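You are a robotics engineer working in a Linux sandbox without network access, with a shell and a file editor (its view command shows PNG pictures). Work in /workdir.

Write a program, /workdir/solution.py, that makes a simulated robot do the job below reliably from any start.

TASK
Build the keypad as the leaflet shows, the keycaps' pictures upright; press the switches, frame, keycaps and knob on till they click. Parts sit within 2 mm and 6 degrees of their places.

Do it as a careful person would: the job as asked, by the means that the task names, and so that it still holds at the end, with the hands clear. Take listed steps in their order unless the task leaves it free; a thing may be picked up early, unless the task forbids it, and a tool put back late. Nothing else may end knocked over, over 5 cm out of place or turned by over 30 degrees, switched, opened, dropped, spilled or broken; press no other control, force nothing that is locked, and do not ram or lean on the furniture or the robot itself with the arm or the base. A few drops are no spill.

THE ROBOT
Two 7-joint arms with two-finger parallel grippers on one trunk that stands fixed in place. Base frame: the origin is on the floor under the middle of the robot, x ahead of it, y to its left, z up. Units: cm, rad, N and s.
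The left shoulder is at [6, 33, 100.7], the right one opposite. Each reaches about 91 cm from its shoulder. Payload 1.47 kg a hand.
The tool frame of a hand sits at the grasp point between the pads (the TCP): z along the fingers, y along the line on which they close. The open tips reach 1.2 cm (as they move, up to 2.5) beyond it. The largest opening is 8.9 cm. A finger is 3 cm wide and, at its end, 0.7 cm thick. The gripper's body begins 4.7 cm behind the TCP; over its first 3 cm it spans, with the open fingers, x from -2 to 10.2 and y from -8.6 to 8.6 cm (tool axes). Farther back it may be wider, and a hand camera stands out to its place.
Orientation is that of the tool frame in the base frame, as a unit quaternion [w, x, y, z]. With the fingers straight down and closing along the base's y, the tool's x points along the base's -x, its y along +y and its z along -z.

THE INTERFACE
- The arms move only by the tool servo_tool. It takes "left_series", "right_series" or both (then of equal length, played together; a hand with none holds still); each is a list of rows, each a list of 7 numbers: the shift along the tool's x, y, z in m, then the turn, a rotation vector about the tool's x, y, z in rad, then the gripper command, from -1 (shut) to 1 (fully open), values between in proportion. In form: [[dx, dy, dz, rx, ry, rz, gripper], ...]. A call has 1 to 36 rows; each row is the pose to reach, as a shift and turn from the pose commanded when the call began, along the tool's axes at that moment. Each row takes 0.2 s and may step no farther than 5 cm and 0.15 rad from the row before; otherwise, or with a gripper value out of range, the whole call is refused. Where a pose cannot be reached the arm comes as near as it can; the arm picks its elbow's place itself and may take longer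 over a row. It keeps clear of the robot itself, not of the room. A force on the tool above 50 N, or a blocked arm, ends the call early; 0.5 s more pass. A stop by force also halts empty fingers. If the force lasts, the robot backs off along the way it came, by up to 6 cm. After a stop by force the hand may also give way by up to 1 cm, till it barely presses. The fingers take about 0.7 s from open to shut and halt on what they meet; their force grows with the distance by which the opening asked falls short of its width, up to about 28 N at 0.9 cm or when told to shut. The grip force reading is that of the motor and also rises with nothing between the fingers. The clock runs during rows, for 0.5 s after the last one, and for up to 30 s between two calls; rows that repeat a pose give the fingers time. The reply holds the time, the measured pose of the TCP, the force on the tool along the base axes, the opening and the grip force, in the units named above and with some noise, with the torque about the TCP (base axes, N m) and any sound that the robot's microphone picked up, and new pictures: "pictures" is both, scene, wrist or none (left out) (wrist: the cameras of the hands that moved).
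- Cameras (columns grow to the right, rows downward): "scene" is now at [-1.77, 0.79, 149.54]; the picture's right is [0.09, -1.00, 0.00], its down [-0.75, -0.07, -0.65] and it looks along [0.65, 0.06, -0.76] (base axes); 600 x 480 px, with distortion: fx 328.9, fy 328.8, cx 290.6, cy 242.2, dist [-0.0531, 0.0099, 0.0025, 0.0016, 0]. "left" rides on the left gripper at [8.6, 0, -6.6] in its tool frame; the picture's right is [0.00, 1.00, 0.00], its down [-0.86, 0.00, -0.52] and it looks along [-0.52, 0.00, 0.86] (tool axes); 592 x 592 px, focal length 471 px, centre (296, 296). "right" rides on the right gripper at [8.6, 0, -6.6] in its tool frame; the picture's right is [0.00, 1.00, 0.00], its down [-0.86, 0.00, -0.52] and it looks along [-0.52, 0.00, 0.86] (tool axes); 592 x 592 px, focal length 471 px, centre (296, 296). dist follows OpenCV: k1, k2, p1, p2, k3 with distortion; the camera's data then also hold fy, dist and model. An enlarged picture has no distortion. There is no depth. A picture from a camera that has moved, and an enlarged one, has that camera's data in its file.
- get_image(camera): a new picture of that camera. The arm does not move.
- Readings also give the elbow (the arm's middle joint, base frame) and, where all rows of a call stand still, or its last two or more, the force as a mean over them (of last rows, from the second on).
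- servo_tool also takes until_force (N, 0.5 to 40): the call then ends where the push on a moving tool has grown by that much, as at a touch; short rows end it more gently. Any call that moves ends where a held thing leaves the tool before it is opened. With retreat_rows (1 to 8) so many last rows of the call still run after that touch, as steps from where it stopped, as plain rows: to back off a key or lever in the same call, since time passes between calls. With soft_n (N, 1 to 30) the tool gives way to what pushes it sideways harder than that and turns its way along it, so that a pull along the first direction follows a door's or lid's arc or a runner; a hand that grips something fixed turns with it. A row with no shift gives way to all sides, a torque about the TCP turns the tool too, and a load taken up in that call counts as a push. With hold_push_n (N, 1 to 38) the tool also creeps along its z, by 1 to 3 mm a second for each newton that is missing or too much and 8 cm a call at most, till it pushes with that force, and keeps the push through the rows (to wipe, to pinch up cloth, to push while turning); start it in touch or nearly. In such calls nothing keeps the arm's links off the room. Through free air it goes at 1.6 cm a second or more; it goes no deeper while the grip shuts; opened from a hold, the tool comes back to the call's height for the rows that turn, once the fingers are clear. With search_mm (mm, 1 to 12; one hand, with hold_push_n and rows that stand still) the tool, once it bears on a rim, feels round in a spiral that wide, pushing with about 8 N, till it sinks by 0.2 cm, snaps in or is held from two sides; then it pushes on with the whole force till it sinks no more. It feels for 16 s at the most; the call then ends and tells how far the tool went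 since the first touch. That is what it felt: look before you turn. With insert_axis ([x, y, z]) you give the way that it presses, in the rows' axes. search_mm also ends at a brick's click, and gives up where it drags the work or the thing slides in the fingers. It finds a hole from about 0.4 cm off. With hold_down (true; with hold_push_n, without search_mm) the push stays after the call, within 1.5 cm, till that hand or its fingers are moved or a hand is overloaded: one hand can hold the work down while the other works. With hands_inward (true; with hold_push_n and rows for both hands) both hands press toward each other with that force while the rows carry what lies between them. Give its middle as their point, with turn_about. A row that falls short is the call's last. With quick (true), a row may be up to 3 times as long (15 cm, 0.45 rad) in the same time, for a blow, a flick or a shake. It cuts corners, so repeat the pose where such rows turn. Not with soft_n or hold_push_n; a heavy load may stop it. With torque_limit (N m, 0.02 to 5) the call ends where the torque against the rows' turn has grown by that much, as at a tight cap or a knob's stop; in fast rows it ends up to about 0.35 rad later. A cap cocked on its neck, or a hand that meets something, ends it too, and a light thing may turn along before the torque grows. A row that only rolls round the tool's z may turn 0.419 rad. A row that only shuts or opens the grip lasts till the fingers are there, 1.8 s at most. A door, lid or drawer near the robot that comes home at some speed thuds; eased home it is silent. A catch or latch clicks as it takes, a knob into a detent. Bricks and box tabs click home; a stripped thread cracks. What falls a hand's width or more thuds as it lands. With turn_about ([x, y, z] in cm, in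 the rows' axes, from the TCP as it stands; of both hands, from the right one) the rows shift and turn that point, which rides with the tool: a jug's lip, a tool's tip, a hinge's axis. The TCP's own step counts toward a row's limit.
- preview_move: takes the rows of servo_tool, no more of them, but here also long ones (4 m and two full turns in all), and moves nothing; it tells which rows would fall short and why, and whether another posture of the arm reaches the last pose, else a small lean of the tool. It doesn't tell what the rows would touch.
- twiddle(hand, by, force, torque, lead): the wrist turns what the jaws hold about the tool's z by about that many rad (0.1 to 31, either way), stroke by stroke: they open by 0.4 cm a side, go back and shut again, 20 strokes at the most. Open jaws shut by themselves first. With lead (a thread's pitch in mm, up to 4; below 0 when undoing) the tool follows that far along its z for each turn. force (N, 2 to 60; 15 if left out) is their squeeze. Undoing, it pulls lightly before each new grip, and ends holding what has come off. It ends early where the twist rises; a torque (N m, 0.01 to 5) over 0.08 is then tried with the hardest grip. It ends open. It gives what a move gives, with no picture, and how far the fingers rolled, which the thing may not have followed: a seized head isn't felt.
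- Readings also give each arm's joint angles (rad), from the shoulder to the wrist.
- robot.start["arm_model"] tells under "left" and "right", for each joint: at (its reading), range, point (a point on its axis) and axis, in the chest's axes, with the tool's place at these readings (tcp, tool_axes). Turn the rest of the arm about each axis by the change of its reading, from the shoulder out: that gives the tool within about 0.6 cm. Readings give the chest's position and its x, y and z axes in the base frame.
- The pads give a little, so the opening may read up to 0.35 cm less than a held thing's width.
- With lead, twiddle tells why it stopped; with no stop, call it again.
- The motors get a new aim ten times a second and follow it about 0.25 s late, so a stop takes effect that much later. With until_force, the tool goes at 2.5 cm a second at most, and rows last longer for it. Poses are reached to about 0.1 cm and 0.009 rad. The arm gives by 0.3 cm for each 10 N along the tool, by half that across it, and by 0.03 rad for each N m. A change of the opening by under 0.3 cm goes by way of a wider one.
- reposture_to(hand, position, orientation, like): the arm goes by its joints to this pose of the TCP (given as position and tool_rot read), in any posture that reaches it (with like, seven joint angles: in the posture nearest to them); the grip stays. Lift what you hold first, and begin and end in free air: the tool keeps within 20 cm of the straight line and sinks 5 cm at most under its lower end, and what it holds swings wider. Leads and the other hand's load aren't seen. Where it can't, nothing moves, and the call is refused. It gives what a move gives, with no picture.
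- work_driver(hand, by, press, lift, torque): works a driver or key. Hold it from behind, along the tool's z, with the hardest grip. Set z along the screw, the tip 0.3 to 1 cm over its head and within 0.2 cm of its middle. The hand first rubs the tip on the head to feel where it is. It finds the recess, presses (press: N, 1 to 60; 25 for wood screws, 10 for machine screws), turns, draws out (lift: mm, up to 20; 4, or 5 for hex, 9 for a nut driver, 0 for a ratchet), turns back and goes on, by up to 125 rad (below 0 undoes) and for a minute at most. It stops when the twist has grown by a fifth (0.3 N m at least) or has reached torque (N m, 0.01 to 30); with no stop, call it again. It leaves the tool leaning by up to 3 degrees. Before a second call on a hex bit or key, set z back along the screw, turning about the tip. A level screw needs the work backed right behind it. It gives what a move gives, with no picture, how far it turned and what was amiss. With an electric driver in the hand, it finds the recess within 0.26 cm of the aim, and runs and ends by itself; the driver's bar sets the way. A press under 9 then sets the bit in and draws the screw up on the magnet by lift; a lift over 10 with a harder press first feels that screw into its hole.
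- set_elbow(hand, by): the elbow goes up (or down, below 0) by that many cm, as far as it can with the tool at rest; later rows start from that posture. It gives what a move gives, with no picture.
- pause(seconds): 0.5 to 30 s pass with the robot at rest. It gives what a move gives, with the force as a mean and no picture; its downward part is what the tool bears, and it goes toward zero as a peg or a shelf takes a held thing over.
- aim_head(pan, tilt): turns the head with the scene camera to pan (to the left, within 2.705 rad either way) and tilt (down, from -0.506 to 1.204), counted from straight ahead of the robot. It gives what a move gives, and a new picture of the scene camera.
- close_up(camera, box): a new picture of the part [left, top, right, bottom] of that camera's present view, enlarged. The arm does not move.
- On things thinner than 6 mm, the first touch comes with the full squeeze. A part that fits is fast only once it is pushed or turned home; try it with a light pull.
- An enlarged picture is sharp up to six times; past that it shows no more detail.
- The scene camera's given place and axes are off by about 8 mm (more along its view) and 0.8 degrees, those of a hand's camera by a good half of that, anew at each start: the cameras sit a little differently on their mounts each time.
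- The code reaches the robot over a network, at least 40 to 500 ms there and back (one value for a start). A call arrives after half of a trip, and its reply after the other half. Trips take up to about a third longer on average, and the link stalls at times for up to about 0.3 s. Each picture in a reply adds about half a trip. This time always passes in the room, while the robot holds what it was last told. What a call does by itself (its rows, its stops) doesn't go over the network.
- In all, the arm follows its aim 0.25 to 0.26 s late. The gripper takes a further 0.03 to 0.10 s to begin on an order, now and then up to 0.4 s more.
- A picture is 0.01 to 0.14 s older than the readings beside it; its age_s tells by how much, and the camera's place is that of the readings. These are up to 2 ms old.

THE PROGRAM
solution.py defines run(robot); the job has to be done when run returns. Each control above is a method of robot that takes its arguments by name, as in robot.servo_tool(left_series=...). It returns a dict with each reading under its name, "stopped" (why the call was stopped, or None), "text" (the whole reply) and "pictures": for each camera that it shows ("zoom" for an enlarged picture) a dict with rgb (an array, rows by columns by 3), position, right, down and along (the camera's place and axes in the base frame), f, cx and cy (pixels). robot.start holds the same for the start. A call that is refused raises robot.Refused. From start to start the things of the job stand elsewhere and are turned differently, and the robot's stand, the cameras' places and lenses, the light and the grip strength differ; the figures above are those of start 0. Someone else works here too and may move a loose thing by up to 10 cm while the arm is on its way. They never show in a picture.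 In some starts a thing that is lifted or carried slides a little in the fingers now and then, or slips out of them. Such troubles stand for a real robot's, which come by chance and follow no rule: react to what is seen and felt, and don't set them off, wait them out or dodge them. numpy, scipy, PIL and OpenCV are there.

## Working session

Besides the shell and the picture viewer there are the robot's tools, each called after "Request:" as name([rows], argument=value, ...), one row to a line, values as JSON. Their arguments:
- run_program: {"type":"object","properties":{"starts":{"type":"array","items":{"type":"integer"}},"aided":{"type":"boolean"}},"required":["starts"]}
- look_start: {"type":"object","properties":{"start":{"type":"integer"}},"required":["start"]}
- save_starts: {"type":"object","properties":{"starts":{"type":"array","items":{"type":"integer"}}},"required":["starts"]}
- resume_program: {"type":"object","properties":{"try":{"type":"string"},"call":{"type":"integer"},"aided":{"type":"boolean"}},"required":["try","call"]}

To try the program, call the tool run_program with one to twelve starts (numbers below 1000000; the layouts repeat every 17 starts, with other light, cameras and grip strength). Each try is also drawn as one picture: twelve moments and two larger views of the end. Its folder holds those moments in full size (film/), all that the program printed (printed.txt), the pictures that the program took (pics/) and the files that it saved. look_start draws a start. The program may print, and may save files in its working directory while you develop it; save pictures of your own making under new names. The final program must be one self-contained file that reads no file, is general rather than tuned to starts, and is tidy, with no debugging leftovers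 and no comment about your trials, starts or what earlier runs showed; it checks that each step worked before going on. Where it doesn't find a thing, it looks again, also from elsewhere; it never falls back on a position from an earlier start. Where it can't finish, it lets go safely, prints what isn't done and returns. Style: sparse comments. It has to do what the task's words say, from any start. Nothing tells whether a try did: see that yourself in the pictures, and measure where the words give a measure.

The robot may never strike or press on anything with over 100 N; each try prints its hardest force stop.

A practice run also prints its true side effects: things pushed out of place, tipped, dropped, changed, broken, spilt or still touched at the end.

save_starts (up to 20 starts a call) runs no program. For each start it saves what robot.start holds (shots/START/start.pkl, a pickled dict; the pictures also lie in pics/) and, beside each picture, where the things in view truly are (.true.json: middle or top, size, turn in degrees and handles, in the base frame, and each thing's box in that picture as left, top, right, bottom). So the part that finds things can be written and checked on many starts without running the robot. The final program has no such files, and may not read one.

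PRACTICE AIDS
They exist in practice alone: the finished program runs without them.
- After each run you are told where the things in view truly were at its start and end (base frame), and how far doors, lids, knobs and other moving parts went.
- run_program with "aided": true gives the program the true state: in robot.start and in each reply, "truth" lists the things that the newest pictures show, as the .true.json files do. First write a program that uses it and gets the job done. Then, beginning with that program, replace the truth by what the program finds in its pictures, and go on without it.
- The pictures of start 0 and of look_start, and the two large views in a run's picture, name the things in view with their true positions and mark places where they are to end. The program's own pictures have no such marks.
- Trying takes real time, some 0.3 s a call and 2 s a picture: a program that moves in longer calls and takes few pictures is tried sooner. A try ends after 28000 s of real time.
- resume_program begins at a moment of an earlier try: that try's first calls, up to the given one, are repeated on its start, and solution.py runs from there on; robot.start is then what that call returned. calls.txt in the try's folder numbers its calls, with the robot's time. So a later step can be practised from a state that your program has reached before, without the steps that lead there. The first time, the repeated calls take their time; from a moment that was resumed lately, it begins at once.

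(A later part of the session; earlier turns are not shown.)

```bash
cd /workdir; cat src/d_hand.py; cat src/f_grasp.py; cat src/x_dev.py; cat ed.py
```

```text
# ---------------------------------------------------------------- hands

DOWN = np.diag([-1.0, 1.0, -1.0, 1.0])
ARM, WRIST_BACK, WRIST_SIDE = 64.9, 24.7, 7.6
ROLL_STOP = -2.8


def tool_pose(p, yaw, lean=0.0):
    """Fingers down, the camera looking along yaw; a positive lean swings the fingers that way too."""
    return flat(*p, yaw) @ pose(rv=(0, -lean, 0)) @ DOWN


def split(T):
    """The tool's orientation as a swing from straight down and a yaw."""
    axis = np.cross(-UP, T[:3, 2])
    swing = axis / max(norm(axis), 1e-9) * np.arccos(np.clip(-T[2, 2], -1, 1))
    return swing, yaw_of(pose(rv=-swing) @ T @ DOWN)


def apart(A, B):
    return norm(A[:3, 3] - B[:3, 3]) + 8 * norm(rotvec(inv(A) @ B))


def raised(T, height):
    return shift(z=height) @ T


def glide(start, end, step, laps=0):
    """Poses along a straight line, with gentle first and last steps."""
    (swing0, yaw0), (swing1, yaw1) = split(start), split(end)
    turn, way = wrap(yaw1 - yaw0) + 2 * np.pi * laps, end[:3, 3] - start[:3, 3]
    n = int(np.ceil(max(norm(way) / step, (abs(turn) + norm(swing1 - swing0)) / 0.14, 1e-6)))
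    marks = np.cumsum([0.5] + [1.0] * (n - 1) + [0.5]) / n if n > 2 else np.arange(1, n + 1) / n
    return [pose(start[:3, 3] + s * way, swing0 + s * (swing1 - swing0)) @ flat(0, 0, 0, yaw0 + s * turn) @ DOWN
            for s in marks]


class Arm:
    """The kinematics of one arm. Its tuck is the angle by which the elbow is swung in from straight up."""

    def __init__(self, start, name):
        model, chest = start["arm_model"][name], np.array(start["chest position"])
        self.side = 1 if name == "left" else -1
        self.zero, self.points = np.array(model["at"]), np.array(model["point"]) + chest
        self.axes = np.array(model["axis"]) / norm(model["axis"], 1)[:, None]
        self.end = pose(model["tcp"] + chest, Rotation.from_matrix(np.transpose(model["tool_axes"])).as_rotvec())
        self.shoulder = self.points[0]
        self.tucks = (-0.1, 0.95) if name == "left" else (0.4, 1.4)

    def forward(self, q):
        """The tool's pose, its Jacobian and the tuck."""
        M, points, axes = np.eye(4), [], []
        for p, a, R in zip(self.points, self.axes, Rotation.from_rotvec(self.axes * (q - self.zero)[:, None]).as_matrix()):
            points.append(apply(M, p))
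            axes.append(M[:3, :3] @ a)
            M = M @ np.r_[np.c_[R, p - R @ p], [[0, 0, 0, 1]]]
        T, elbow, line = M @ self.end, points[3] - self.shoulder, points[5] - self.shoulder
        across = np.cross(UP, line)
        tuck = np.arctan2(-self.side * elbow @ across, elbow @ np.cross(line / norm(line), across))
        return T, np.vstack([np.cross(axes, T[:3, 3] - np.array(points)).T, np.transpose(axes)]), tuck

    def follow(self, q, T, tuck=None, rounds=2):
        """The joints at T by the least change from q, as the robot finds them, or with the given tuck."""
        for _ in range(rounds):
            now, J, angle = self.forward(q)
            error = np.r_[T[:3, 3] - now[:3, 3], rotvec(T @ inv(now))]
            if tuck is not None:
                slope = [(self.forward(q + d)[2] - angle) / 1e-3 for d in np.eye(7) * 1e-3]
                J, error = np.vstack([J, slope]), np.r_[error, tuck - angle]
            change = J.T @ np.linalg.solve(J @ J.T + 1e-3 * np.eye(len(J)), error)
            q = q + change / max(1, norm(change) / 0.4)
        return q

    def posture(self, T, tuck):
        """The joints at T with the elbow up and forward."""
        q = np.array([-self.side * self.bearing(T[:3, 3]), 0.6, 0, 1.6, 0, 1.0, 0])
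        q[6] = wrap(self.side * (split(T)[1] - self.bearing(T[:3, 3])) - np.pi)
        q = self.follow(q, T, tuck, 9)
        if q[1] < 0:
            q[:3] = wrap(q[0] + np.pi), -q[1], wrap(q[2] + np.pi)
        q[6] = (q[6] - ROLL_STOP) % (2 * np.pi) + ROLL_STOP
        return q

    def bearing(self, p):
        return float(np.arctan2(p[1] - self.shoulder[1], p[0] - self.shoulder[0]))

    def roll(self, T):
        """About the angle of the last joint at T."""
        return (self.side * (split(T)[1] - self.bearing(T[:3, 3])) + 0.4) % (2 * np.pi) + ROLL_STOP

    def wound_up(self, T):
        return abs(self.roll(T) - 0.1) > 2.8

    def slack(self, T):
        """How many cm of reach are to spare at T; below 0 it is out of reach."""
        v = T[:3, 3] - WRIST_BACK * T[:3, 2] - self.shoulder
        along = v @ T[:3, 2]
        stretch = np.hypot(along, norm(v - along * T[:3, 2]) - WRIST_SIDE)
        return min(ARM - stretch, stretch - 26)

    def within_reach(self, T, slack):
        for _ in range(80):
            if self.slack(T) >= slack:
                break
            far = norm((T[:3, 3] - self.shoulder)[:2]) > 45
            T = shift(*heading(self.bearing(T[:3, 3])) * (-0.5 if far else 0.5)) @ T
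        return T


class Hand(Arm):
    def __init__(self, robot, name):
        super().__init__(robot.start, name)
        self.robot, self.name, self.mount = robot, name, MOUNT
        self.rest = tool_pose((56, 38, 102), 0.9) if name == "left" else tool_pose((50, -29, 106), -0.3)
        self.lens = robot.start["pictures"][name]
        self.read(robot.start)
        self.aim, self.opening = self.tool, self.width
        self.clicks, self.parked, self.calibrated = 0, False, False

    def read(self, reply):
        w, x, y, z = reply[self.name + "_tool_rot"]
        self.tool = pose(reply[self.name + "_position"], Rotation.from_quat([x, y, z, w]).as_rotvec())
        self.width = reply[self.name + "_grip_width"]
        self.force = np.array(reply[self.name + "_ft_force"], float)
        self.joints = np.array(reply[self.name + "_joint angles"], float)
        self.stopped = reply.get("stopped")

    @property
    def gripping(self):
        return self.width > self.opening + 0.12

    def reposture(self, goal):
        """Goes to these joint angles in short stages, none of which lets the tool sink."""
        start, floor = self.joints, min(self.tool[2, 3], self.forward(goal)[0][2, 3])
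        stages = int(np.abs(goal - start)[:6].max() / 0.6) + 1
        for k in range(1, stages + 1):
            q = start + (goal - start) * k / stages
            T = self.forward(q)[0]
            T = raised(T, max(0, floor - T[2, 3]))
            x, y, z, w = map(float, Rotation.from_matrix(T[:3, :3]).as_quat())
            like = np.clip(self.follow(q, T, rounds=4), -3, 3).tolist()
            self.read(self.robot.reposture_to(hand=self.name, position=T[:3, 3].tolist(), orientation=[w, x, y, z], like=like))
            self.aim = self.tool
            if self.stopped:
                raise Trouble(f"the {self.name} arm is blocked ({self.stopped})")

    def set_tuck(self, tuck):
        self.reposture(np.clip(self.follow(self.joints, self.aim, tuck, 6), -3, 3))

    def unfold(self, T):
        """Goes from any posture to T with the elbow forward; an elbow behind the shoulder comes over the inner side."""
        goal = self.posture(T, self.tucks[0] + 0.1)
        if self.joints[1] < 0 and self.side < 0:
            turn = min(self.joints[0], goal[0])
            self.reposture(np.array([turn, 0, 0.6 - turn, 2.0, 0, 1.3, (self.joints[6] + goal[6]) / 2]))
        self.reposture(goal)

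    def send(self, poses, **options):
        steps = [inv(self.aim) @ T for T in poses]
        grip = float(np.clip(self.opening / 4.44 - 1, -1, 1))
        rows = [[*map(float, S[:3, 3] / 100), *map(float, rotvec(S)), grip] for S in steps]
        reply = self.robot.servo_tool(**{self.name + "_series": rows}, **options)
        self.read(reply)
        self.clicks += any(word in str(reply.get("heard")) for word in ("snap", "click"))
        miss = inv(poses[-1]) @ self.tool
        arrived = not self.stopped and norm(miss[:3, 3]) < 0.6 and norm(rotvec(miss)) < 0.04
        if not arrived or "hold_push_n" in options:
            self.aim = self.tool
        else:
            # The joints land with some scatter, so the reading corrects the aim only in part.
            self.aim = poses[-1] @ pose(0.45 * miss[:3, 3], 0.45 * rotvec(miss))
        return arrived

    def play(self, poses, **options):
        """Goes through the poses; False if it was stopped or fell short."""
        poses = poses + [poses[-1]] * 2
        while poses:
            n = 1
            while n < min(36, len(poses)) and norm(rotvec(inv(self.aim) @ poses[n])) < 2.9:
                n += 1
            if not self.send(poses[:n], **options) and (self.stopped or n == len(poses)):
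                return False
            poses = poses[n:]
        return True

    def move(self, *targets, step=4.0, **options):
        return self.play(sum((glide(a, b, step) for a, b in zip((self.aim,) + targets, targets)), []), **options)

    def go(self, *targets, **options):
        if not self.move(*targets, **options) and (self.stopped or not self.move(targets[-1], **options)):
            raise Trouble(f"the {self.name} hand did not arrive ({self.stopped})")

    def pass_by(self, *targets):
        """Like go, but leaves out the targets at which the hand is already."""
        stops = [self.aim]
        for T in targets:
            if apart(T, stops[-1]) > 0.25:
                stops.append(T)
        if len(stops) > 1:
            self.go(*stops[1:])

    def route(self, T, step):
        """Poses on the way to T that keep the wrist off its stop, and the tucks that they would bring."""
        routes, laps = [], 0
        for _ in range(2):
            poses, q, tucks = glide(self.aim, T, step, laps), self.joints, []
            for P in poses:
                q = self.follow(q, P)
                tucks.append(self.forward(q)[2])
            routes.append((abs(q[6]), poses, tucks))
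            if abs(q[6]) < 2.9:
                break
            laps = -self.side * np.sign(q[6])
        return min(routes, key=lambda r: r[0])[1:]

    def travel(self, T, step=4.0, steer=None):
        """Goes to T through free air with the elbow in, away from the room; steer may change the way there."""
        if apart(T, self.aim) < 0.25:
            return
        poses, tucks = self.route(T, step)
        change = max(self.tucks[0] - min(tucks), min(0, self.tucks[1] - max(tucks)))
        if abs(change) > 0.05:
            if steer:
                self.move(raised(self.aim, 0.5 + 3 * min(0.6, abs(change))), step=1.5)
            self.set_tuck(tucks[0] + change + 0.08 * np.sign(change))
            poses, tucks = self.route(T, step)
            if min(tucks) < self.tucks[0] - 0.2 and not steer:
                return self.unfold(T)
        if not self.play(steer([self.aim] + poses) if steer else poses):
            raise Trouble(f"the {self.name} hand did not get through ({self.stopped})")

    def settle(self, T, points, tolerance, height=0.08, tries=14):
        """Repeats a small move till the given points of the tool frame are sideways within the tolerance."""
        for k in range(tries):
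            error = apply(self.tool, points) - apply(T, points)
            if norm(error[:, :2], 1).max() < tolerance * (1 + 0.06 * k) and abs(error[:, 2].mean()) < height:
                return True
            self.go(T)
        return False

    def open_to(self, width, rows=2):
        self.opening = width
        aim = self.aim
        self.send([aim] * rows)
        if not self.stopped:
            self.aim = aim

    def look(self, points=None):
        """A picture, enlarged so as to hold the given points."""
        if points is not None:
            q, full = apply(inv(self.tool @ self.mount), points), len(self.lens["rgb"])
            uv = np.clip([self.lens["cx"], self.lens["cy"]] + self.lens["f"] * q[:, :2] / np.maximum(q[:, 2:], 1), 0, full)
            size = int(np.clip(np.ptp(uv, axis=0).max() + 8, full / 6 + 1, full))
            if size < 0.9 * full:
                left, top = (int(c) for c in np.clip((uv.min(0) + uv.max(0) - size) / 2, 0, full - size))
                reply = self.robot.close_up(camera=self.name, box=[left, top, left + size, top + size])
                return View(reply["pictures"]["zoom"], self.tool, self.width, self)
        return View(self.robot.get_image(camera=self.name)["pictures"][self.name], self.tool, self.width, self)


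# ---------------------------------------------------------------- grasps

GAP = 1.4


class Grasp:
    """A way to hold a part: the tool's pose in the part's frame, and the part's width between the fingers.

    A grasp that is not square takes the part across its corners, and turns it."""

    def __init__(self, tool, width, lean=0.0, square=True):
        self.tool, self.width, self.lean, self.square = tool, width, abs(lean), square
        inner, outer = (width + GAP) / 2, (width + GAP) / 2 + 4.2
        xs = np.linspace(-1.5, 1.5 if self.lean < 0.5 else 0.3, 5)
        self.footprint = mirrored([(x, inner + y, 2.4) for x in xs for y in (0, 0.7)])
        self.corners = mirrored([(x, inner + 0.35, tip_length(width) - 0.4) for x in (-1.1, 1.1)])
        self.back = mirrored([(-1.5, inner + 0.5, z) for z in (0, -2.5)]
                             + [(-2, y, z) for y in (0, outer / 2, outer) for z in (-4.7, -8)])
        self.body = mirrored([(-2, outer, -4.7), (10.2, 4, -4.7), (12, 3, -8)])


def mirrored(points):
    return np.vstack([points, np.multiply(points, (1, -1, 1))])


def upright_grasp(x, y, z, yaw, width, square=True):
    return Grasp(tool_pose((x, y, z + tip_length(width)), yaw), width, 0, square)


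def corner_grasp(z, yaw, lean, width, square=True):
    """A grasp with those corners of the fingertips that lie away from the camera."""
    T = tool_pose((0, 0, 0), yaw, lean)
    return Grasp(shift(*z * UP - apply(T, (-1.1, 0, tip_length(width) - 0.4))) @ T, width, lean, square)


def fitting_grasps(part):
    """The grasps with which the part can be fitted."""
    x, z, width = part.grip
    if part.at[2, 3] < TABLE + 1:
        z = max(z, 0.0)
    return [upright_grasp(x, 0, z, yaw, width) for yaw in ((0,) if part.name == "board" else (0, np.pi))]


def moving_grasps(part):
    """The grasps with which the part can be put elsewhere; leaning ones reach farther."""
    if part.grip is None:
        return [upright_grasp(0, y, 0.65, yaw, 1.25) for y in (-1.975, 1.975) for yaw in (0, np.pi)]
    if part.name == "frame":
        return [Grasp(pose((0, y, 0.35), (np.sign(y) * -lean, 0, 0)) @ upright_grasp(0, 0, 0, yaw, 1.45).tool, 1.45, lean)
                for y in (-1.97, 1.97) for yaw in (0, np.pi) for lean in (0, 0.1, 0.2, 0.3)]
    if part.long:
        return fitting_grasps(part)
    grasps, step = [], np.pi / 8
    symmetry = np.pi if part.form.tilt % 180 else np.pi / 2 if part.period else step
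    for yaw in np.arange(16) * step:
        square = abs(wrap(yaw, symmetry)) < 0.01
        width = part.grip[2] if square else 2 * np.abs(part.form.shape.points @ heading(yaw + np.pi / 2)).max()
        grasps += [upright_grasp(*x * heading(yaw)[:2], min(part.grip[1], 0.4), yaw, width, square) for x in (-0.7, 0, 0.7)]
        grasps += [corner_grasp(0.52, yaw, -lean, width, square) for lean in (0.7, 0.85, 1.0)]
    return grasps


def righting_grasps(part):
    """The grasps from which a swing of the hand tips a fallen part toward upright."""
    yaws = np.arange(4) * np.pi / 2 if part.form.tilt == 180 else [np.pi]
    return [corner_grasp(0.95, yaw, 0.2, part.grip[2]) for yaw in yaws]




import pickle, time, sys, os, traceback
np.set_printoptions(precision=2,suppress=True,linewidth=170)
LOG=[]; OUT=[]
def P(*a): OUT.append(' '.join(map(str,a)))
class Rec:
    def __init__(s,robot): s._r=robot; s.start=robot.start; s.Refused=robot.Refused; s.n=0; s.seen=[]; s.t=0
    def __getattr__(s,k):
        f=getattr(s._r,k)
        def g(**kw):
            try: r=f(**kw)
            except s.Refused as e: P('      # REFUSED',k,str(e)[:200]); raise
            s.n+=1; s.t=r.get('time_s',s.t)
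            if r.get('truth'): s.seen=r['truth']
            q=dict(r)
            if q.get('pictures'): q['pictures']={c:{**p,'rgb':cv2.imencode('.jpg',p['rgb'],[1,97])[1]} for c,p in q['pictures'].items()}
            LOG.append((k,kw,q))
            ex=[l for l in r['text'].split('\n') if not l.startswith(('time_s','left_','right_','chest','head pan','left joints','right joints')) and "stops so far" not in l and "times; it has" not in l and 'as much as was asked' not in l]
            if kw.get('until_force',0)>4.5 or 'hold_push_n' in kw:
                h='left' if 'left_series' in kw else 'right'; ex=[f"uf{kw.get('until_force')} z{r[h+'_position'][2]-72:.2f} F{r[h+'_ft_force']} M{r[h+'_ft_torque']} w{r[h+'_grip_width']}"]+[e[:150] for e in ex]
            if 'right_elbow' in r and r['right_elbow'][1]<-31: ex.append(f"ELBOW {r['right_elbow']}")
            if ex and k not in('get_image','close_up'): P('      #',s.n,k,' / '.join(ex)[:300])
            return r
        return g
def desc(T): return 'None' if T is None else f"{T[:3,3].round(2)}rv{np.degrees(rotvec(T)).round(1)}"
def short(a):
    if isinstance(a,Part): return a.name+(str(a.tilt) if a.tilt else '')
    if isinstance(a,Hand): return a.name[0].upper()
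    if isinstance(a,Grasp): return f'G(w{a.width:.2f},l{a.lean:.2f})'
    if isinstance(a,np.ndarray): return desc(a) if a.shape==(4,4) else str(a.round(2)) if a.size<4 else '.'
    if isinstance(a,(tuple,list)): return '('+','.join(map(short,a))+')' if len(a)<5 else '.'
    if isinstance(a,(float,np.floating)): return f'{a:.3f}'
    if isinstance(a,(str,int,bool,type(None),np.bool_)): return str(a)
    return '.'
REC=[None]
def trace(owner,name,args=True,ind='  ',only=None):
    f=getattr(owner,name) if not isinstance(owner,dict) else owner[name]
    def g(*a,**k):
        try: r=f(*a,**k)
        except Trouble as e: P(ind+name,REC[0].n,'TROUBLE',e); raise
        if only is None or sys._getframe(1).f_code.co_name in only: P(ind+name,REC[0].n,*([short(x) for x in a if short(x)!='.'] if args else []),'->',short(r))
        return r
    if isinstance(owner,dict): owner[name]=g
    else: setattr(owner,name,g)
def truth_near(T):
    ts=[t for t in REC[0].seen if t['name'] not in('parts rest','leaflet') and norm(np.subtract(t['centre'][:2],T[:2,3]))<7]
    out=[]
    for t in ts:
        c=apply(inv(T),t['centre']); out.append(f"{t['name'].split()[-1]}({c[0]:.1f},{c[1]:.1f},z{t['foot_top_z'][0]-72:.1f}-{t['foot_top_z'][1]-72:.1f},y{np.degrees(wrap(np.radians(t['yaw'])-yaw_of(T))):.0f},t{t['tilt']})")
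    P('    truth',*out)
RUN=run
def run(robot):
    rec=REC[0]=Rec(robot); t0=time.process_time()
    for n in 'take lower feel rub locate examine set_camera confirm free_place'.split(): trace(Job,n)
    trace(Job,'line_up',False)
    trace(Hand,'settle',False,'    ')
    trace(globals(),'find',True,'    ',('spot_long','confirm')); trace(globals(),'recognise',False,'    '); trace(Part,'refit',False,'    ',('confirm',))
    f0=fit
    def fit2(shape,T,views,*a,**k):
        r=f0(shape,T,views,*a,**k)
        if sys._getframe(1).f_code.co_name in ('sight','see_keypad'): P('    fit',sys._getframe(1).f_code.co_name,desc(inv(T)@r[0]),round(r[1],2))
        return r
    globals()['fit']=fit2
    adv=Job.advance; sv=Job.survey
    def advance(job):
        part,step=job.next_step(); checkpoint(job,f'{step.__name__} {short(part.form)}')
        if 'HOOK' in globals(): HOOK(job,part,step)
        if len(job.parts)-1-len(job.loose)>=STOP_AT: raise Stuck('dev stop')
        adv(job)
        if step.__name__=='install' and job.case.at is not None and part not in job.loose and part.name in('plate','frame','knob'): truth_near(job.case.at)
    def survey(job):
        if RESUME: return restore(job,RESUME)
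        sv(job); P('mount',desc(inv(MOUNT)@job.hand.mount))
        for p in job.parts: P('  ',short(p.form),desc(p.at))
    Job.advance,Job.survey=advance,survey
    if RESUME: rec.start={**robot.start,**pickle.load(open(RESUME,'rb'))['start']}
    try: globals().get('MAIN',RUN)(rec)
    except Exception: P(traceback.format_exc()[-1200:]); print(traceback.format_exc()[-160:])
    finally:
        pickle.dump(LOG,open('log.pkl','wb')); open('trace.txt','w').write('\n'.join(OUT)+'\n'); print('calls',rec.n,'cpu',round(time.process_time()-t0))
def checkpoint(job,k):
    st={'parts':[(p.at,p.last,p.forms.index(p.form),p.tries) for p in job.parts],'built':[i for i,p in enumerate(job.parts) if i and p not in job.loose],'mounts':[(h.mount,h.calibrated,h.parked,h.opening) for h in job.hands],'hand':job.hands.index(job.hand),'site':job.site,'hub':job.hub,
        'bench':(job.bench.origin,job.bench.fixed),'area':job.area,'start':{k:v for k,v in REC[0].start.items() if k in('arm_model','chest position','head pan, tilt','pictures')}}
    st['start']['pictures']={c:{**p,'rgb':np.zeros((len(p['rgb']),1),np.uint8)} for c,p in st['start']['pictures'].items()}
    pickle.dump(st,open(f'cp{REC[0].n+BASE[0]}.pkl','wb')); P('== cp',REC[0].n+BASE[0],'t',REC[0].t,k)
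BASE=[0]
def restore(job,path):
    st=pickle.load(open(path,'rb')); BASE[0]=int(path.split('cp')[-1][:-4])
    for p,s in zip(job.parts,st['parts']): p.at,p.last,p.form,p.tries=s[0],s[1],p.forms[s[2]],s[3]
    for i in st['built']: p=job.parts[i]; job.loose.remove(p); job.case.take_on(p)
    for h,m in zip(job.hands,st['mounts']): h.mount,h.calibrated,h.parked,h.opening=m
    job.hand=job.hands[st['hand']]; job.site=st['site']; job.hub=st['hub']
    job.bench=Bench.__new__(Bench); job.bench.origin,job.bench.fixed=st['bench']; job.area=st['area']; job.mark_area()
import sys
def sub(f,old,new,count=1):
    p=f'/workdir/src/{f}.py'; s=open(p).read()
    if s.count(old)<1: raise SystemExit(f'NOT FOUND in {f}: {old[:70]}')
    if count==1 and s.count(old)>1: raise SystemExit(f'AMBIGUOUS in {f}: {old[:70]}')
    open(p,'w').write(s.replace(old,new))
def between(f,a,b,new):
    p=f'/workdir/src/{f}.py'; s=open(p).read(); i=s.index(a); j=s.index(b,i+1) if b else len(s)
    open(p,'w').write(s[:i]+new+s[j:])
```

```bash
cd /workdir; sed -n 292,326p src/f_job.py; cat src/e_parts.py; cat src/a_geom.py
```

```text
    def confirm(self, part, at):
        """Makes sure from close by that the part lies as expected, and finds its exact pose."""
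        form, view = part.form, self.hand.look(part.corners(at, 1.2))
        T, score = (None, 0.0) if part.name in ICONS and part.upright else form.refit(at, [view])
        if score < 0.85 and part.level:
            T, score = max((T, score + 0.05), find(form, view, at[:3, 3], 1.5), key=lambda f: f[1])
        if score < (0.4 if part.long else 0.5):
            part.lose()
            raise Trouble(f"the {part.name} is not where it was")
        part.at = form.nearest(T, yaw_of(at))
        if norm((part.at - at)[:2, 3]) > 1 or abs(wrap(yaw_of(part.at) - yaw_of(at))) > 0.3:
            raise Trouble(f"the {part.name} has moved")

    def take(self, part, cost, hand, at, grasp):
        if cost >= POSSIBLE:
            part.lose()
            raise Trouble(f"the {part.name} is out of reach")
        self.use(hand)
        hand.opening = grasp.width + GAP
        self.fly(hand.within_reach(raised(at @ grasp.tool, 6 if part.long else 4), 0.6))
        self.confirm(part, at)
        G = part.at @ grasp.tool
        hand.go(raised(G, 1.8), step=2)
        if apply(G, grasp.corners)[:, 2].min() < TABLE + 0.45 and part.release:
            # A sheet on the table is pinched lightly, with the fingertips on the table.
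            hand.move(raised(G, 0.4), step=0.3, until_force=4)
            hand.move(raised(G, -0.4), step=0.15, until_force=2)
            hand.move(raised(hand.aim, -0.1))
            squeeze = 0.3
        else:
            if hand.move(G, step=0.3, until_force=4):
                hand.settle(G, [(0, 0, 2.5)], 0.1, 0.06, 6)
            squeeze = 0.7 if part.release else 0.9 if grasp.square else grasp.width - 0.3
        if hand.tool[2, 3] > G[2, 3] + 0.2:
# ---------------------------------------------------------------- parts

TABLE, RACK = 72.0, 73.8


class Part:
    """A part of the keypad; at is its pose as last seen, and it looks the same after a turn by period.

    face holds points of its top that have its tint. grip is where the fingertips take it (x, z) and its width there.
    If it misses its seat, it rests higher by lip. It is let go at the height release or, with none, pressed home."""

    def __init__(self, name, shape, size, period, face, tint, grip=None, seat=None, lip=None, release=None, force=8):
        self.name, self.shape, self.size, self.period = name, shape, size, period
        self.long, self.tint = size[0] > 5, np.array(tint)
        xs = np.linspace(-5.5, 4, 9) if self.long else np.array([-1, 0, 1]) * face[0]
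        self.face = np.array([(x, s * face[0], face[1]) for x in xs for s in (-1, 1)])
        self.grip, self.seat, self.lip, self.release, self.force = grip, seat, lip, release, force
        self.freedoms = PLANAR if period else (TX, TY)
        self.at, self.last, self.placed, self.tries = None, None, False, 0
        self.tilt, self.form, self.forms = 0, self, [self]

    @property
    def level(self):
        return self.at[2, 2] > 0.9975

    @property
    def upright(self):
        return self.level and not self.form.tilt

    def tipping(self, shape, waist, *tilts):
        """Adds the forms in which it can lie, with its top tipped toward +x and its widest part over the origin."""
        for tilt in tilts:
            form, T = copy.copy(self), pose(rv=(0, np.radians(tilt), 0)) @ shift(z=-waist)
            T = shift(z=-apply(T, shape.points)[:, 2].min()) @ T
            form.tilt, form.shape = tilt, shape.moved(T)
            form.face = apply(T, [(x, y, self.size[2] * 0.45) for x in (-0.4, 0, 0.4) for y in (-0.4, 0.4)])
            if tilt < 180 or self.period:
                form.period, form.freedoms = 2 * np.pi if tilt < 180 else np.pi / 2, PLANAR
            self.forms.append(form)
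        return self

    def lose(self):
        self.at, self.last, self.placed = None, self.at, False

    def take_on(self, part):
        """Makes the fitted part a piece of this one."""
        self.shape = self.shape.plus(part.shape.moved(shift(*part.seat)))
        self.size = tuple(np.maximum(self.size, part.size + part.seat[2] * UP))
        self.grip = (0, 0.4, self.size[1])
        if part.long:
            self.period = max(self.period, part.period)
        if part.name == "frame":
            self.face, self.tint = part.face + part.seat, part.tint

    def gap(self, P):
        """How far points of the part's frame are from its outline."""
        return norm(np.maximum(0, np.abs(P[..., :2]) - np.divide(self.size[:2], 2)), -1)

    def corners(self, T, margin=0.0):
        length, width, height = self.size
        return apply(T, list(itertools.product((-length / 2 - margin, length / 2 + margin),
                                               (-width / 2 - margin, width / 2 + margin), (0, height))))

    def likeness(self, tint):
        # Brass is light or dark with the angle of the light.
        slack = (0.2, 0.04, 0.04) + np.abs(self.tint[[2, 1, 2]]) * (0.7, 0.3, 0.3)
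        return np.exp(-0.5 * ((np.maximum(0, np.abs(tint - self.tint) - slack) / (0.3, 0.1, 0.12)) ** 2).sum(-1))

    def refit(self, T, views, reach=0.3):
        """The pose fitted to the views, and how well edges and colour agree."""
        T, agree = fit(self.shape, T, views, self.freedoms, reach)
        return T, agree * self.credit(T, views)

    def credit(self, T, views):
        """How much of the part the best of the views shows at T, and in how right a colour."""
        shown = [(view.sees(apply(T, self.shape.points)).mean(), view.tint(apply(T, self.face))) for view in views]
        return max([min(1, share + 0.25) * self.likeness(tint) for share, tint in shown if tint is not None] + [0.0])

    def nearest(self, T, yaw):
        """Of the poses that look like T, the one that is turned most nearly to yaw."""
        turn = wrap(yaw - yaw_of(T))
        return T @ flat(0, 0, 0, round(turn / self.period) * self.period if self.period else turn)


def make_parts():
    """The parts in the leaflet's order."""
    half, whole, switch, knob = np.pi, 2 * np.pi, switch_shape(), knob_shape()
    parts = [
        Part("case", case_shape(), (15.11, 5.2, RIM), half, (2.08, RIM), (0.37, 0, 0)),
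        Part("pad", slab(12.76, 2.54, 0.2), (12.76, 2.54, 0.2), half, (0.5, 0.2), (-0.56, -0.02, -0.05),
             (0, -0.12, 2.54), (0, 0, 0.51), 1.8, RIM + 0.2),
        Part("board", board_shape(), (12.87, 2.6, 2.2), whole, (0.9, 0.14), (-0.1, -0.42, 0.2),
             (SHAFT - 0.6, 0.22, 1.21), (0, 0, 0.71), 1.0, 1.35),
        Part("plate", plate_shape(), (13.67, 3.61, 0.26), whole, (1.25, 0.26), (0.2, 0.17, 0.52),
             (0, -0.12, 3.61), (0, 0, 1.45), 1.45, RIM + 0.2)]
    parts += [Part("switch", switch, (1.565, 1.565, 1.61), half / 2, (0.58, 1.03), (-0.68, 0, -0.03),
                   (0.7, 0.6, 1.565), (x, 0, 1.2), 0.51, force=18).tipping(switch, 0.77, 78, 90, 135) for x in KEYS]
    parts.append(Part("frame", frame_shape(), (15.26, 5.39, 0.9), half, (2.0, 0.9), (0.15, 0.11, 0.18),
                      (0, 0.25, 5.39), (0, 0, 1.44), 0.28))
    parts += [Part(icon, cap_shape(icon), (1.85, 1.85, CAP_TOP), whole, (0.63, CAP_TOP), CAP_TINTS[icon],
                   (0.7, 0.15, 1.85), (x, 0, 2.38), 0.43).tipping(cap_shape(), 0.3, 105, 180) for icon, x in zip(ICONS, KEYS)]
    return parts + [Part("knob", knob, (2.1, 2.1, 1.75), 0, (0.55, 1.75), (-0.05, 0.22, 0.6),
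                         (0.3, 0.9, 2.1), (SHAFT, 0, 1.9), 1.0).tipping(knob, 0.87, 90, 180)]


"""Builds the keypad of the leaflet. Units: cm, rad, N. Poses are 4x4 matrices in the base frame."""
import copy
import functools
import itertools

import cv2
import numpy as np
from scipy.ndimage import gaussian_filter1d
from scipy.optimize import least_squares
from scipy.spatial.transform import Rotation

UP = np.array([0.0, 0.0, 1.0])


class Trouble(Exception):
    """A step did not work, and may be tried again."""


class Stuck(Exception):
    """The job cannot be finished."""


# ---------------------------------------------------------------- geometry

def pose(p=(0, 0, 0), rv=(0, 0, 0)):
    T = np.eye(4)
    T[:3, :3] = Rotation.from_rotvec(rv).as_matrix()
    T[:3, 3] = p
    return T


def flat(x, y, z, yaw=0.0):
    return pose((x, y, z), (0, 0, yaw))


def shift(x=0.0, y=0.0, z=0.0):
    return pose((x, y, z))


def inv(T):
    return np.linalg.inv(T)


def apply(T, P):
    return np.asarray(P, float) @ T[:3, :3].T + T[:3, 3]


def rotvec(T):
    return Rotation.from_matrix(T[:3, :3]).as_rotvec()


def yaw_of(T):
    return float(np.arctan2(T[1, 0], T[0, 0]))


def wrap(a, period=2 * np.pi):
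    return (a + period / 2) % period - period / 2


def heading(a):
    return np.array([np.cos(a), np.sin(a), 0.0])


def norm(v, axis=None):
    return np.linalg.norm(v, axis=axis)
```

```bash
cd /workdir; cat src/e_find.py; cat tr.sh; cat /tmp/q.py; cat lib.py
```

```text
# ---------------------------------------------------------------- finding things

ICON_MATCH = 0.74


def peaks(score, count, radius, floor=0.0):
    """The highest separate maxima, as (row, column)."""
    score, found = score.astype(np.float32), []
    while len(found) < count and score.max() > floor:
        row, column = np.unravel_index(score.argmax(), score.shape)
        found.append((row, column))
        cv2.circle(score, (int(column), int(row)), int(radius), float(floor), -1)
    return found


def search(part, view, centre, span, count=2):
    """Likely poses of the part standing level within span of the centre, from the directions of edges."""
    shape, top, cell = part.shape, part.face[0, 2], 0.2 if part.long else 0.05
    n, half = 2 * int(span / cell) + 1, int((1.3 if part.long else 2.5) * shape.radius / cell)
    xs = (np.arange(n + 2 * half) - n // 2 - half) * cell
    image, valid = view.rectify(shift(*centre + top * UP), xs, xs)
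    smooth = cv2.GaussianBlur(image, (0, 0), 0.5 if part.long else 1.0)
    gx, gy = (cv2.Sobel(smooth, cv2.CV_32F, a, 1 - a) / 8 for a in (1, 0))
    xx, yy, xy = (gx * gx).sum(2), (gy * gy).sum(2), (gx * gy).sum(2)
    c, s = (cv2.GaussianBlur(m / (xx + yy + 0.001) * valid, (0, 0), 0.7) for m in (yy - xx, -2 * xy))
    maps = [(c * np.cos(a) + s * np.sin(a)).astype(np.float32) for a in np.arange(16) * np.pi / 8]
    colour = (part.likeness(tints(image - view.grey)) * valid).astype(np.float32) if part.long else None

    def shifted(layers, P):
        total = np.zeros((n, n), np.float32)
        for layer, (x, y) in zip(layers, np.clip(np.rint((P - centre)[:, :2] / cell).astype(int) + half, 0, 2 * half)):
            total += layer[y:y + n, x:x + n]
        return total / len(P)

    best, turn = np.zeros((n, n), np.float32), np.zeros((n, n))
    for yaw in np.arange(0, max(part.period, 0.01), 0.05 if part.long else 0.1):
        T = flat(*centre, yaw)
        weights = np.cumsum(shape.weights * ~hidden(shape.points, apply(inv(T), view.cam[:3, 3]), shape.solids))
        k = np.searchsorted(weights, np.linspace(0.005, 0.995, 100) * weights[-1])
        P, Q = (view.onto(apply(T, shape.points[k] + d * shape.tangents[k]), centre[2] + top) for d in (0, 0.01))
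        score = shifted([maps[a] for a in np.rint(np.arctan2(*(Q - P).T[1::-1]) * 16 / np.pi).astype(int) % 16], P)
        if part.long:
            score *= shifted(itertools.repeat(colour), apply(T, part.face))
        turn[score > best], best = yaw, np.maximum(best, score)
    return [flat(*centre + (xs[c + half], xs[r + half], 0), turn[r, c]) for r, c in peaks(best, count, 0.8 / cell, 0.1)]


def find(part, view, centre, span):
    """The best match of the part in the view, standing level within span of the centre: its pose and a score."""
    if part.name in ICONS and not part.tilt:
        icon, T, score = read_icon(view, centre, span)
        return (part.refit(T, [view], 0.15)[0], score) if icon == part.name and score > ICON_MATCH else (None, 0.0)
    flips = (0, np.pi) if part.period > 4 else (0,)
    found = [part.refit(T @ flat(0, 0, 0, flip), [view]) for T in search(part, view, centre, span) for flip in flips]
    return max(found + [(None, 0.0)], key=lambda f: f[1])


def tumble(form, T, views):
    """Like refit, for a part that may lean on something; it takes views from several sides."""
    level = form.refit(T, views, 0.2)
    if level[1] > 0.8:
        return level
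    turns, middle = (RX, RY, RZ) if form.period else (RX, RY), shift(z=form.face[0, 2] / 2)
    for freedoms, reach in (((TX, TY, TZ), 0.8), (turns + (TX, TY, TZ), 0.3), ((TX, TY, TZ) + turns, 0.2)) * 2:
        T, agree = fit(form.shape, T, views, freedoms, reach, pivot=T @ middle)
    score = agree * form.credit(T, views)
    return (T, score) if score > level[1] + 0.1 and T[2, 2] > 0.8 else level


def surroundings(place):
    return place + np.array(list(itertools.product((-2, 2), (-2, 2), (0, 1.8))))


def recognise(kinds, views, place):
    """The small part that lies near the place, upright or not: its kind, form, pose and score."""
    patch = place + np.array([(x, y, 0.9) for x in np.linspace(-1, 1, 9) for y in np.linspace(-1, 1, 9)])
    colours = np.vstack([tints(view.sample(view.project(patch)[0], view.log) - view.grey) for view in views])
    best = (-np.inf, None, None, None, 0.0)
    for part in kinds:
        for form in part.forms if (part.likeness(colours) > 0.5).mean() > 0.12 else ():
            starts = [T for T, _ in (find(form, view, place, 1.2) for view in views) if T is not None]
            if starts:
                T, score = max((form.refit(T, views, 0.2) for T in starts), key=lambda f: f[1])
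                if len(views) > 1:
                    T, score = tumble(form, T, views)
                # Of two forms that both fit, the one that explains more edges is right.
                edges = sum(Edges(form.shape, T, view, 0.05).weight.sum() for view in views)
                best = max(best, ((score - 0.4) * edges ** 0.5, part, form, T, score), key=lambda b: b[0])
                if score > 0.85 and part.period:
                    break
    return best[1:]


@functools.cache
def icon_template(icon, yaw, cell):
    image, fine = np.zeros((2 * int(0.66 / cell) * 4 + 4,) * 2, np.float32), cell / 4
    turn = flat(0, 0, 0, yaw)[:2, :2]
    cv2.fillPoly(image, [np.rint(np.array(c) @ turn.T / 100 / fine + len(image) / 2 - 0.5).astype(np.int32) for c in ICONS[icon]], 1)
    return cv2.GaussianBlur(cv2.resize(image, None, fx=0.25, fy=0.25, interpolation=cv2.INTER_AREA), (0, 0), 0.7)


def read_icon(view, centre, span):
    """The keycap picture that fits best near the centre: its name, the cap's pose and the correlation."""
    cell = 0.04
    xs = np.arange(-span - 0.7, span + 0.7, cell)
    image = view.rectify(shift(*centre + CAP_TOP * UP), xs, xs)[0]
    white = np.exp(image - view.grey).min(2).astype(np.float32)
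    found = []
    for icon, yaw in itertools.product(ICONS, np.arange(60) * np.pi / 30):
        template = icon_template(icon, yaw, cell)
        _, score, _, (column, row) = cv2.minMaxLoc(cv2.matchTemplate(white, template, cv2.TM_CCOEFF_NORMED))
        half = len(template) // 2
        found.append((icon, flat(*centre + (xs[column + half], xs[row + half], 0), yaw), score))
    return max(found, key=lambda f: f[2])


def wooden(tint):
    return (tint[..., 1] > 0.1) & (tint[..., 2] > 0.08) & (tint[..., 2] < 0.7)


def large(mask, cell):
    """The patches of the mask that are larger than any small part."""
    _, labels, stats, _ = cv2.connectedComponentsWithStats(mask.astype(np.uint8), connectivity=4)
    return mask & (stats[labels, cv2.CC_STAT_AREA] * cell ** 2 > 10)


def standouts(view, outlines, thorough=False):
    """Small things that stand out from the table, outside the outlines: (place, score)."""
    cell, span = 0.2, 52
    origin, xs = np.r_[view.tool[:2, 3] - span, TABLE + 0.8], np.arange(0, 2 * span, cell)
    image, valid = view.rectify(shift(*origin), xs, xs)
    image = np.where(valid[..., None], image - view.grey, 0)
    ground = cv2.medianBlur(np.clip(image * 100 + 128, 0, 255).astype(np.uint8), 31).astype(np.float32) / 100 - 1.28
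    odd = np.minimum(1, norm(tints(image - ground) / (0.55, 0.3, 0.3), 2)).astype(np.float32)
    if not thorough:
        odd[large(wooden(tints(image)), cell)] = 0
    for corners in outlines:
        cv2.fillConvexPoly(odd, cv2.convexHull(np.rint((view.onto(corners, origin[2]) - origin)[:, :2] / cell).astype(np.int32)), 0)
    radius = np.hypot(*np.mgrid[-14:15, -14:15]) * cell
    disc, ring = radius < 0.9, (radius > 1.8) & (radius < 2.7)
    score = cv2.filter2D(odd, -1, disc / disc.sum() - ring / ring.sum())
    score *= np.exp(-0.5 * ((tints(ground) / (0.6, 0.2, 0.2)) ** 2).sum(2))
    score *= cv2.erode(valid.astype(np.uint8), disc.astype(np.uint8))
    score = cv2.GaussianBlur(score, (0, 0), 1.5)
    return [(np.r_[origin[:2] + (xs[c], xs[r]), TABLE], score[r, c])
            for r, c in peaks(score, 25, 2 / cell, 0.3 if thorough else 0.42)]


def strip_evidence(view, T):
    """Above 0 where the view shows the case's brass strip on the -y side of T, below 0 where it speaks against that."""
    total, eye = 0.0, apply(inv(T), view.cam[:3, 3])
    for side in (-1, 1):
        if side * eye[1] - 2.6 > 0.3 * eye[2]:
            tones = [view.tint(apply(T, [(x, 2.6 * side, 0.8) for x in xs]))
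                     for xs in (np.linspace(-4, 4, 9), (-6.5, -6, -5.5), (5.5, 6, 6.5))]
            if all(t is not None for t in tones) and max(tones[1][2], tones[2][2]) < 0.15:
                total -= side * (tones[0][2] - (tones[1][2] + tones[2][2]) / 2 - 0.15)
    return total


class Bench:
    """A map of the table: where fixed things stand, and how far the parts were spread."""
    CELL, SIZE = 0.25, 480

    def __init__(self, hub, views):
        self.origin = np.r_[hub[:2] - self.CELL * self.SIZE / 2, TABLE + 0.4]
        xs, seen, wood = np.arange(self.SIZE) * self.CELL, 0, 0
        for view in views:
            image, valid = view.rectify(shift(*self.origin), xs, xs)
            seen, wood = seen + valid, wood + (valid & wooden(tints(image - view.grey)))
        self.fixed = large(wood >= 0.4 * seen, self.CELL)

    def cells(self, P):
        return np.clip(np.rint((P - self.origin)[..., :2] / self.CELL), 0, self.SIZE - 1).astype(np.int32)

    def distances(self, blocked):
        """A function that tells how far points are from the blocked cells; it is below 0 inside them."""
        field = sum(s * self.CELL * cv2.distanceTransform(m.astype(np.uint8), cv2.DIST_L2, 5)
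                    for s, m in ((1, ~blocked), (-1, blocked)))
        return lambda P: field[self.cells(P)[..., 1], self.cells(P)[..., 0]]

    def covered(self, outlines):
        mask = np.zeros(self.fixed.shape, np.uint8)
        for corners in outlines:
            cv2.fillConvexPoly(mask, cv2.convexHull(self.cells(corners)), 1)
        return mask > 0

    def room(self, outlines):
        return self.distances(self.fixed | self.covered(outlines))

    def depth(self, points):
        return self.distances(~self.covered([points]))


# sh tr.sh run from-pattern lines
grep -v "^    find\|settle.*True" runs/$1/trace.txt | sed 's/servo_tool//; s/the commanded pose.*//; s/rv\[ *-\?0\. *-\?0\. */y[/g; s/  */ /g; s/stopped in row [0-9]* ([a-z]* hand)://' | cut -c1-190 | grep -E -m ${5:-9} -B${4:-0} -A${3:-20} "$2"
import sys,pickle
run,lo,hi=sys.argv[1],int(sys.argv[2]),int(sys.argv[3]); name=sys.argv[4] if len(sys.argv)>4 else None
for n,(k,kw,r) in enumerate(pickle.load(open(f'/workdir/runs/{run}/log.pkl','rb')),1):
    if lo<=n<=hi:
        h='left' if 'left_series' in kw or kw.get('hand')=='left' or kw.get('camera')=='left' else 'right'
        s=f"{n} {k[:6]} {h[0]} n{len(kw.get(h+'_series',[]))} uf{kw.get('until_force','')}"
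        if h+'_position' in r: s+=f" p{r[h+'_position']} F{r[h+'_ft_force']} w{r[h+'_grip_width']} {'STOP '+r['stopped'][-90:-45] if r.get('stopped') else ''}"
        if name=='q' and h+'_position' in r: s+=f" q{[round(x,1) for x in r[h+'_joint angles']]} e{r[h+'_elbow']}"
        elif name and r.get('truth'): s+=' '+str([(t['centre'],t['foot_top_z'],t['yaw'],t['tilt']) for t in r['truth'] if name in t['name']])
        print(s)
import pickle, numpy as np, cv2, sys, glob, json, time
np.set_printoptions(precision=3,suppress=True,linewidth=170)
for f in ('a_geom','b_shapes0','b_shapes1','c_vision','d_hand','e_parts','e_find','f_grasp','f_job'): exec(compile(open(f'/workdir/src/{f}.py').read(),f,'exec'))
class Eye:
    def __init__(s): s.mount=MOUNT.copy()
def toolT(r,h):
    q=r[h+'_tool_rot']; T=np.eye(4); T[:3,:3]=Rotation.from_quat([q[1],q[2],q[3],q[0]]).as_matrix(); T[:3,3]=r[h+'_position']; return T
def desc(T): return 'None' if T is None else f"{T[:3,3].round(3)}rv{np.degrees(rotvec(T)).round(2)}"
def eyes_of(run,cp=None):
    E={'left':Eye(),'right':Eye()}; fs=sorted(glob.glob(f'/workdir/runs/{run}/cp*.pkl'),key=lambda f:int(f.split('cp')[-1][:-4]))
    if fs:
        st=pickle.load(open(fs[-1],'rb')); E['left'].mount=st['mounts'][0][0]; E['right'].mount=st['mounts'][1][0]
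    return E
def load(run,eyes=None,lo=0,hi=1e9):
    eyes=eyes or eyes_of(run); out={}; last=None
    for n,(k,kw,r) in enumerate(pickle.load(open(f'/workdir/runs/{run}/log.pkl','rb')),1):
        if 'left_position' in r: last=r
        for c,p in (r.get('pictures') or {}).items():
            if not lo<=n<=hi: continue
            h=kw['camera']; p={**p,'rgb':cv2.imdecode(p['rgb'],1)} if p['rgb'].ndim<3 else p
            v=View(p,toolT(last,h),last[h+'_grip_width'],eyes[h]); v.hand=h; v.truth=r.get('truth'); v.n=n; out[n]=v
    return out
def draw(v,items=(),k=1,gain=None):
    im=v.rgb[:,:,::-1].astype(np.float32); im=np.clip(im*(gain or 115/im.mean()),0,255).astype(np.uint8)
    im=cv2.resize(im,None,fx=k,fy=k,interpolation=cv2.INTER_CUBIC if k>1 else cv2.INTER_AREA)
    for sh,T,*o in items:
        e=Edges(sh,T,v,0.1,o[0] if o else ())
        for u in e.uv: cv2.circle(im,tuple(np.rint(((u+.5)*k-.5)*8).astype(int)),6,(0,0,255),-1,cv2.LINE_AA,3)
    cv2.putText(im,str(v.n),(4,16),0,0.55,(0,255,255),1)
    return im
def sheet(ims,cols,path='/workdir/v/a.png'):
    ims=list(ims); ims+=[ims[0]*0]*(-len(ims)%cols); cv2.imwrite(path,np.vstack([np.hstack(ims[i:i+cols]) for i in range(0,len(ims),cols)]))
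def tpose(t): return flat(t['centre'][0],t['centre'][1],t['foot_top_z'][0],np.radians(t['yaw']))
```

```bash
cd /workdir; ls runs | tail -14; sh tr.sh 025_start107 "install board" 28 0 1; sh tr.sh 025_start115 "install board" 26 0 1; cat src/b_shapes0.py | sed -n 1,80p | grep -n "def \|RIM\|SHAFT\|KEYS" ; sed -n 1,50p src/b_shapes1.py | cut -c1-170
```

```text
023_start6
024_start6
025_start102
025_start103
025_start104
025_start105
025_start106
025_start107
025_start108
025_start109
025_start110
025_start111
025_start114
025_start115
== cp 186 t 337.1 install board
 refit 191 -> ([64.6 25.47 73.8 ]y[-94.4],0.986)
 confirm 191 board [64.63 25.5 73.8 ]y[-94.4] -> None
 take 194 board 0.080 L [64.63 25.5 73.8 ]y[-94.4] G(w1.21,l0.00) -> None
 fit sight [-0.05 0.02 0. ]y[-0.3] 0.96
 fit see_keypad [ 0.04 -0.05 0. ]y[0.1] 0.9
 line_up 204 -> ([56.19 -1.25 75.46]rv[131.3 123.2 -0. ],.)
 feel 213 -4.300 0 0.850 -> 0.200
 # 214 ufNone z3.50 F[-2.1, 1.0, 4.4] M[-0.07, 0.05, -0.01] w0.02
 rub 214 -4.300 0.150 -> None
 feel 217 -4.300 0 0.850 -> 0.210
 # 218 ufNone z3.52 F[-2.1, 0.8, 3.8] M[-0.07, 0.04, -0.01] w0.02
 rub 218 -4.300 0.250 -> None
 feel 221 -4.300 0 0.850 -> 0.190
 # 222 ufNone z3.50 F[-2.3, 0.9, 4.8] M[-0.02, 0.0, -0.06] w0.02
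 rub 222 -4.300 0.400 -> None
 feel 225 -4.300 0 0.850 -> 0.200
== cp 228 t 410.8 g board
== cp 121 t 274.2 install board
 refit 125 -> ([ 65.94 -19.84 73.8 ]y[-135.],0.973)
 confirm 125 board [ 65.91 -19.79 73.8 ]y[-134.6] -> None
 take 128 board 0.187 R [ 65.91 -19.79 73.8 ]y[-134.6] G(w1.21,l0.00) -> None
 fit sight [-0.01 0.03 -0. ]y[-0.5] 0.96
 fit see_keypad [0. 0.04 0. ]y[0.] 0.82
 line_up 141 -> ([ 60.03 -58.27 75.44]rv[-152.3 -96. -0. ],.)
 feel 149 -4.300 0 0.850 -> 0.650
 # 150 ufNone z3.91 F[-0.9, 1.2, 1.9] M[-0.01, 0.03, 0.01] w0.01
 rub 150 -4.300 0.150 -> None
 feel 152 -4.300 0 0.850 -> 0.610
 # 153 ufNone z3.87 F[-0.7, -0.4, 3.9] M[0.0, 0.07, -0.01] w0.01
 rub 153 -4.300 0.250 -> None
 feel 156 -4.300 0 0.850 -> 0.170
 # 157 ufNone z3.52 F[-1.0, 2.2, 2.7] M[0.0, 0.05, -0.01] w0.01
 rub 157 -4.300 0.400 -> None
 feel 160 -4.300 0 0.850 -> 0.210
== cp 163 t 365.9 g board
 locate 204 board -> None
== cp 204 t 511.7 install board
 refit 207 -> ([ 63. -52.12 73.8 ]y[-116.1],0.694)
 confirm 207 TROUBLE the board has moved
 take 207 TROUBLE the board has moved
== cp 210 t 534.8 install board
 refit 214 -> ([ 62.87 -52.46 73.8 ]y[63.9],0.557)
 confirm 214 TROUBLE the board has moved
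 take 214 TROUBLE the board has moved
3:def block(length, width, z0, z1, x=0.0, y=0.0, taper=0.0):
11:def walls(outer, inner, z0, z1):
17:def post(radius, z0, z1, x=0.0):
22:def outline(corners, z, weight=1.0, trim=0.0):
31:def rectangle(length, width, z, x=0.0, weight=1.0, trim=0.06):
38:def circle(radius, z, x=0.0, weight=1.0, sides=16):
43:def ribs(*profile):
52:    def __init__(self, lines, solids, spacing):
64:    def moved(self, T):
70:    def plus(self, other):
77:    def distance(self, P):
KEYS = [-5.10 + 1.905 * k for k in range(5)]
SHAFT = 5.04
RIM = 1.72

# Outlines of the keycaps' pictures in tenths of a mm, upright, in the leaflet's order from left to right.
ICONS = {
    "microphone": [[(0, -10), (-10, -6), (-15, 3), (-15, 40), (-10, 49), (0, 52), (10, 49), (15, 40), (15, 3), (10, -6)],
                   [(-23, -53), (-23, -45), (-4, -45), (-4, -29), (-28, -17), (-35, 9), (-27, 11), (-21, -12), (0, -21),
                    (21, -12), (27, 11), (35, 9), (28, -17), (4, -29), (4, -45), (23, -45), (23, -53)]],
    "camera": [[(-52, -21), (-52, 21), (-46, 27), (14, 27), (20, 21), (20, -21), (14, -27), (-46, -27)],
               [(20, 0), (53, 26), (53, -26)]],
    "screen": [[(-53, -32), (-53, 47), (53, 47), (53, -32)], [(-45, -24), (-45, 39), (45, 39), (45, -24)],
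               [(-7, -18), (-7, 4), (-24, 4), (0, 33), (24, 4), (7, 4), (7, -18)],
               [(-26, -52), (-26, -43), (26, -43), (26, -52)]],
    "chat": [[(-34, -49), (-31, -20), (-44, -16), (-50, -5), (-50, 31), (-45, 42), (-34, 46), (34, 46), (45, 42),
              (50, 31), (50, -5), (45, -16), (34, -20), (-1, -20)]],
    "exit": [[(19, -29), (19, -6), (-18, -6), (-18, 6), (19, 6), (19, 29), (55, 0)],
             [(-48, -52), (-48, 52), (1, 52), (1, 42), (-38, 42), (-38, -42), (1, -42), (1, -52)]],
}
CAP_TINTS = {"microphone": (0, 0.32, -0.04), "camera": (0.05, -0.23, 0.25), "screen": (-0.05, -0.26, -0.27),
             "chat": (0.2, 0.15, 0.65), "exit": (-0.65, -0.02, -0.04)}
CAP_TOP = 1.14


def case_shape():
    lines = (rectangle(15.11, 5.2, 1.44, trim=0.4, weight=0.6) + rectangle(15.05, 5.1, 0, trim=0.4, weight=0.4)
             + rectangle(14.5, 4.6, RIM, trim=0.2) + rectangle(13.81, 3.72, RIM)
             + rectangle(12.99, 2.7, 1.45) + rectangle(12.99, 2.7, 0.51, weight=0.3))
    solids = (walls((15.11, 5.2), (13.81, 3.72), 0.1, 1.44) + walls((14.5, 4.6), (13.81, 3.72), 0, RIM)
              + walls((13.9, 3.8), (12.99, 2.7), 0, 1.45) + [block(15.0, 5.05, 0, 0.51)])
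    return Shape(lines, solids, 0.3)


def slab(length, width, height, lines=(), solids=()):
    return Shape(rectangle(length, width, height) + rectangle(length, width, 0) + list(lines),
                 [block(length, width, 0, height), *solids], 0.3)


def board_shape():
    dots = sum((circle(0.205, 0.14, x, sides=8) for x in KEYS), [])
    encoder = rectangle(1.21, 1.22, 0.63, SHAFT) + circle(0.26, 2.2, SHAFT, sides=8)
    return slab(12.87, 2.6, 0.14, dots + encoder, [block(1.21, 1.22, 0, 0.63, SHAFT), post(0.3, 0, 2.15, SHAFT)])


def plate_shape():
    holes = sum((rectangle(1.41, 1.41, 0.26, x) for x in KEYS), []) + circle(0.43, 0.26, SHAFT, sides=12)
    return slab(13.67, 3.61, 0.26, holes)


def frame_shape():
```

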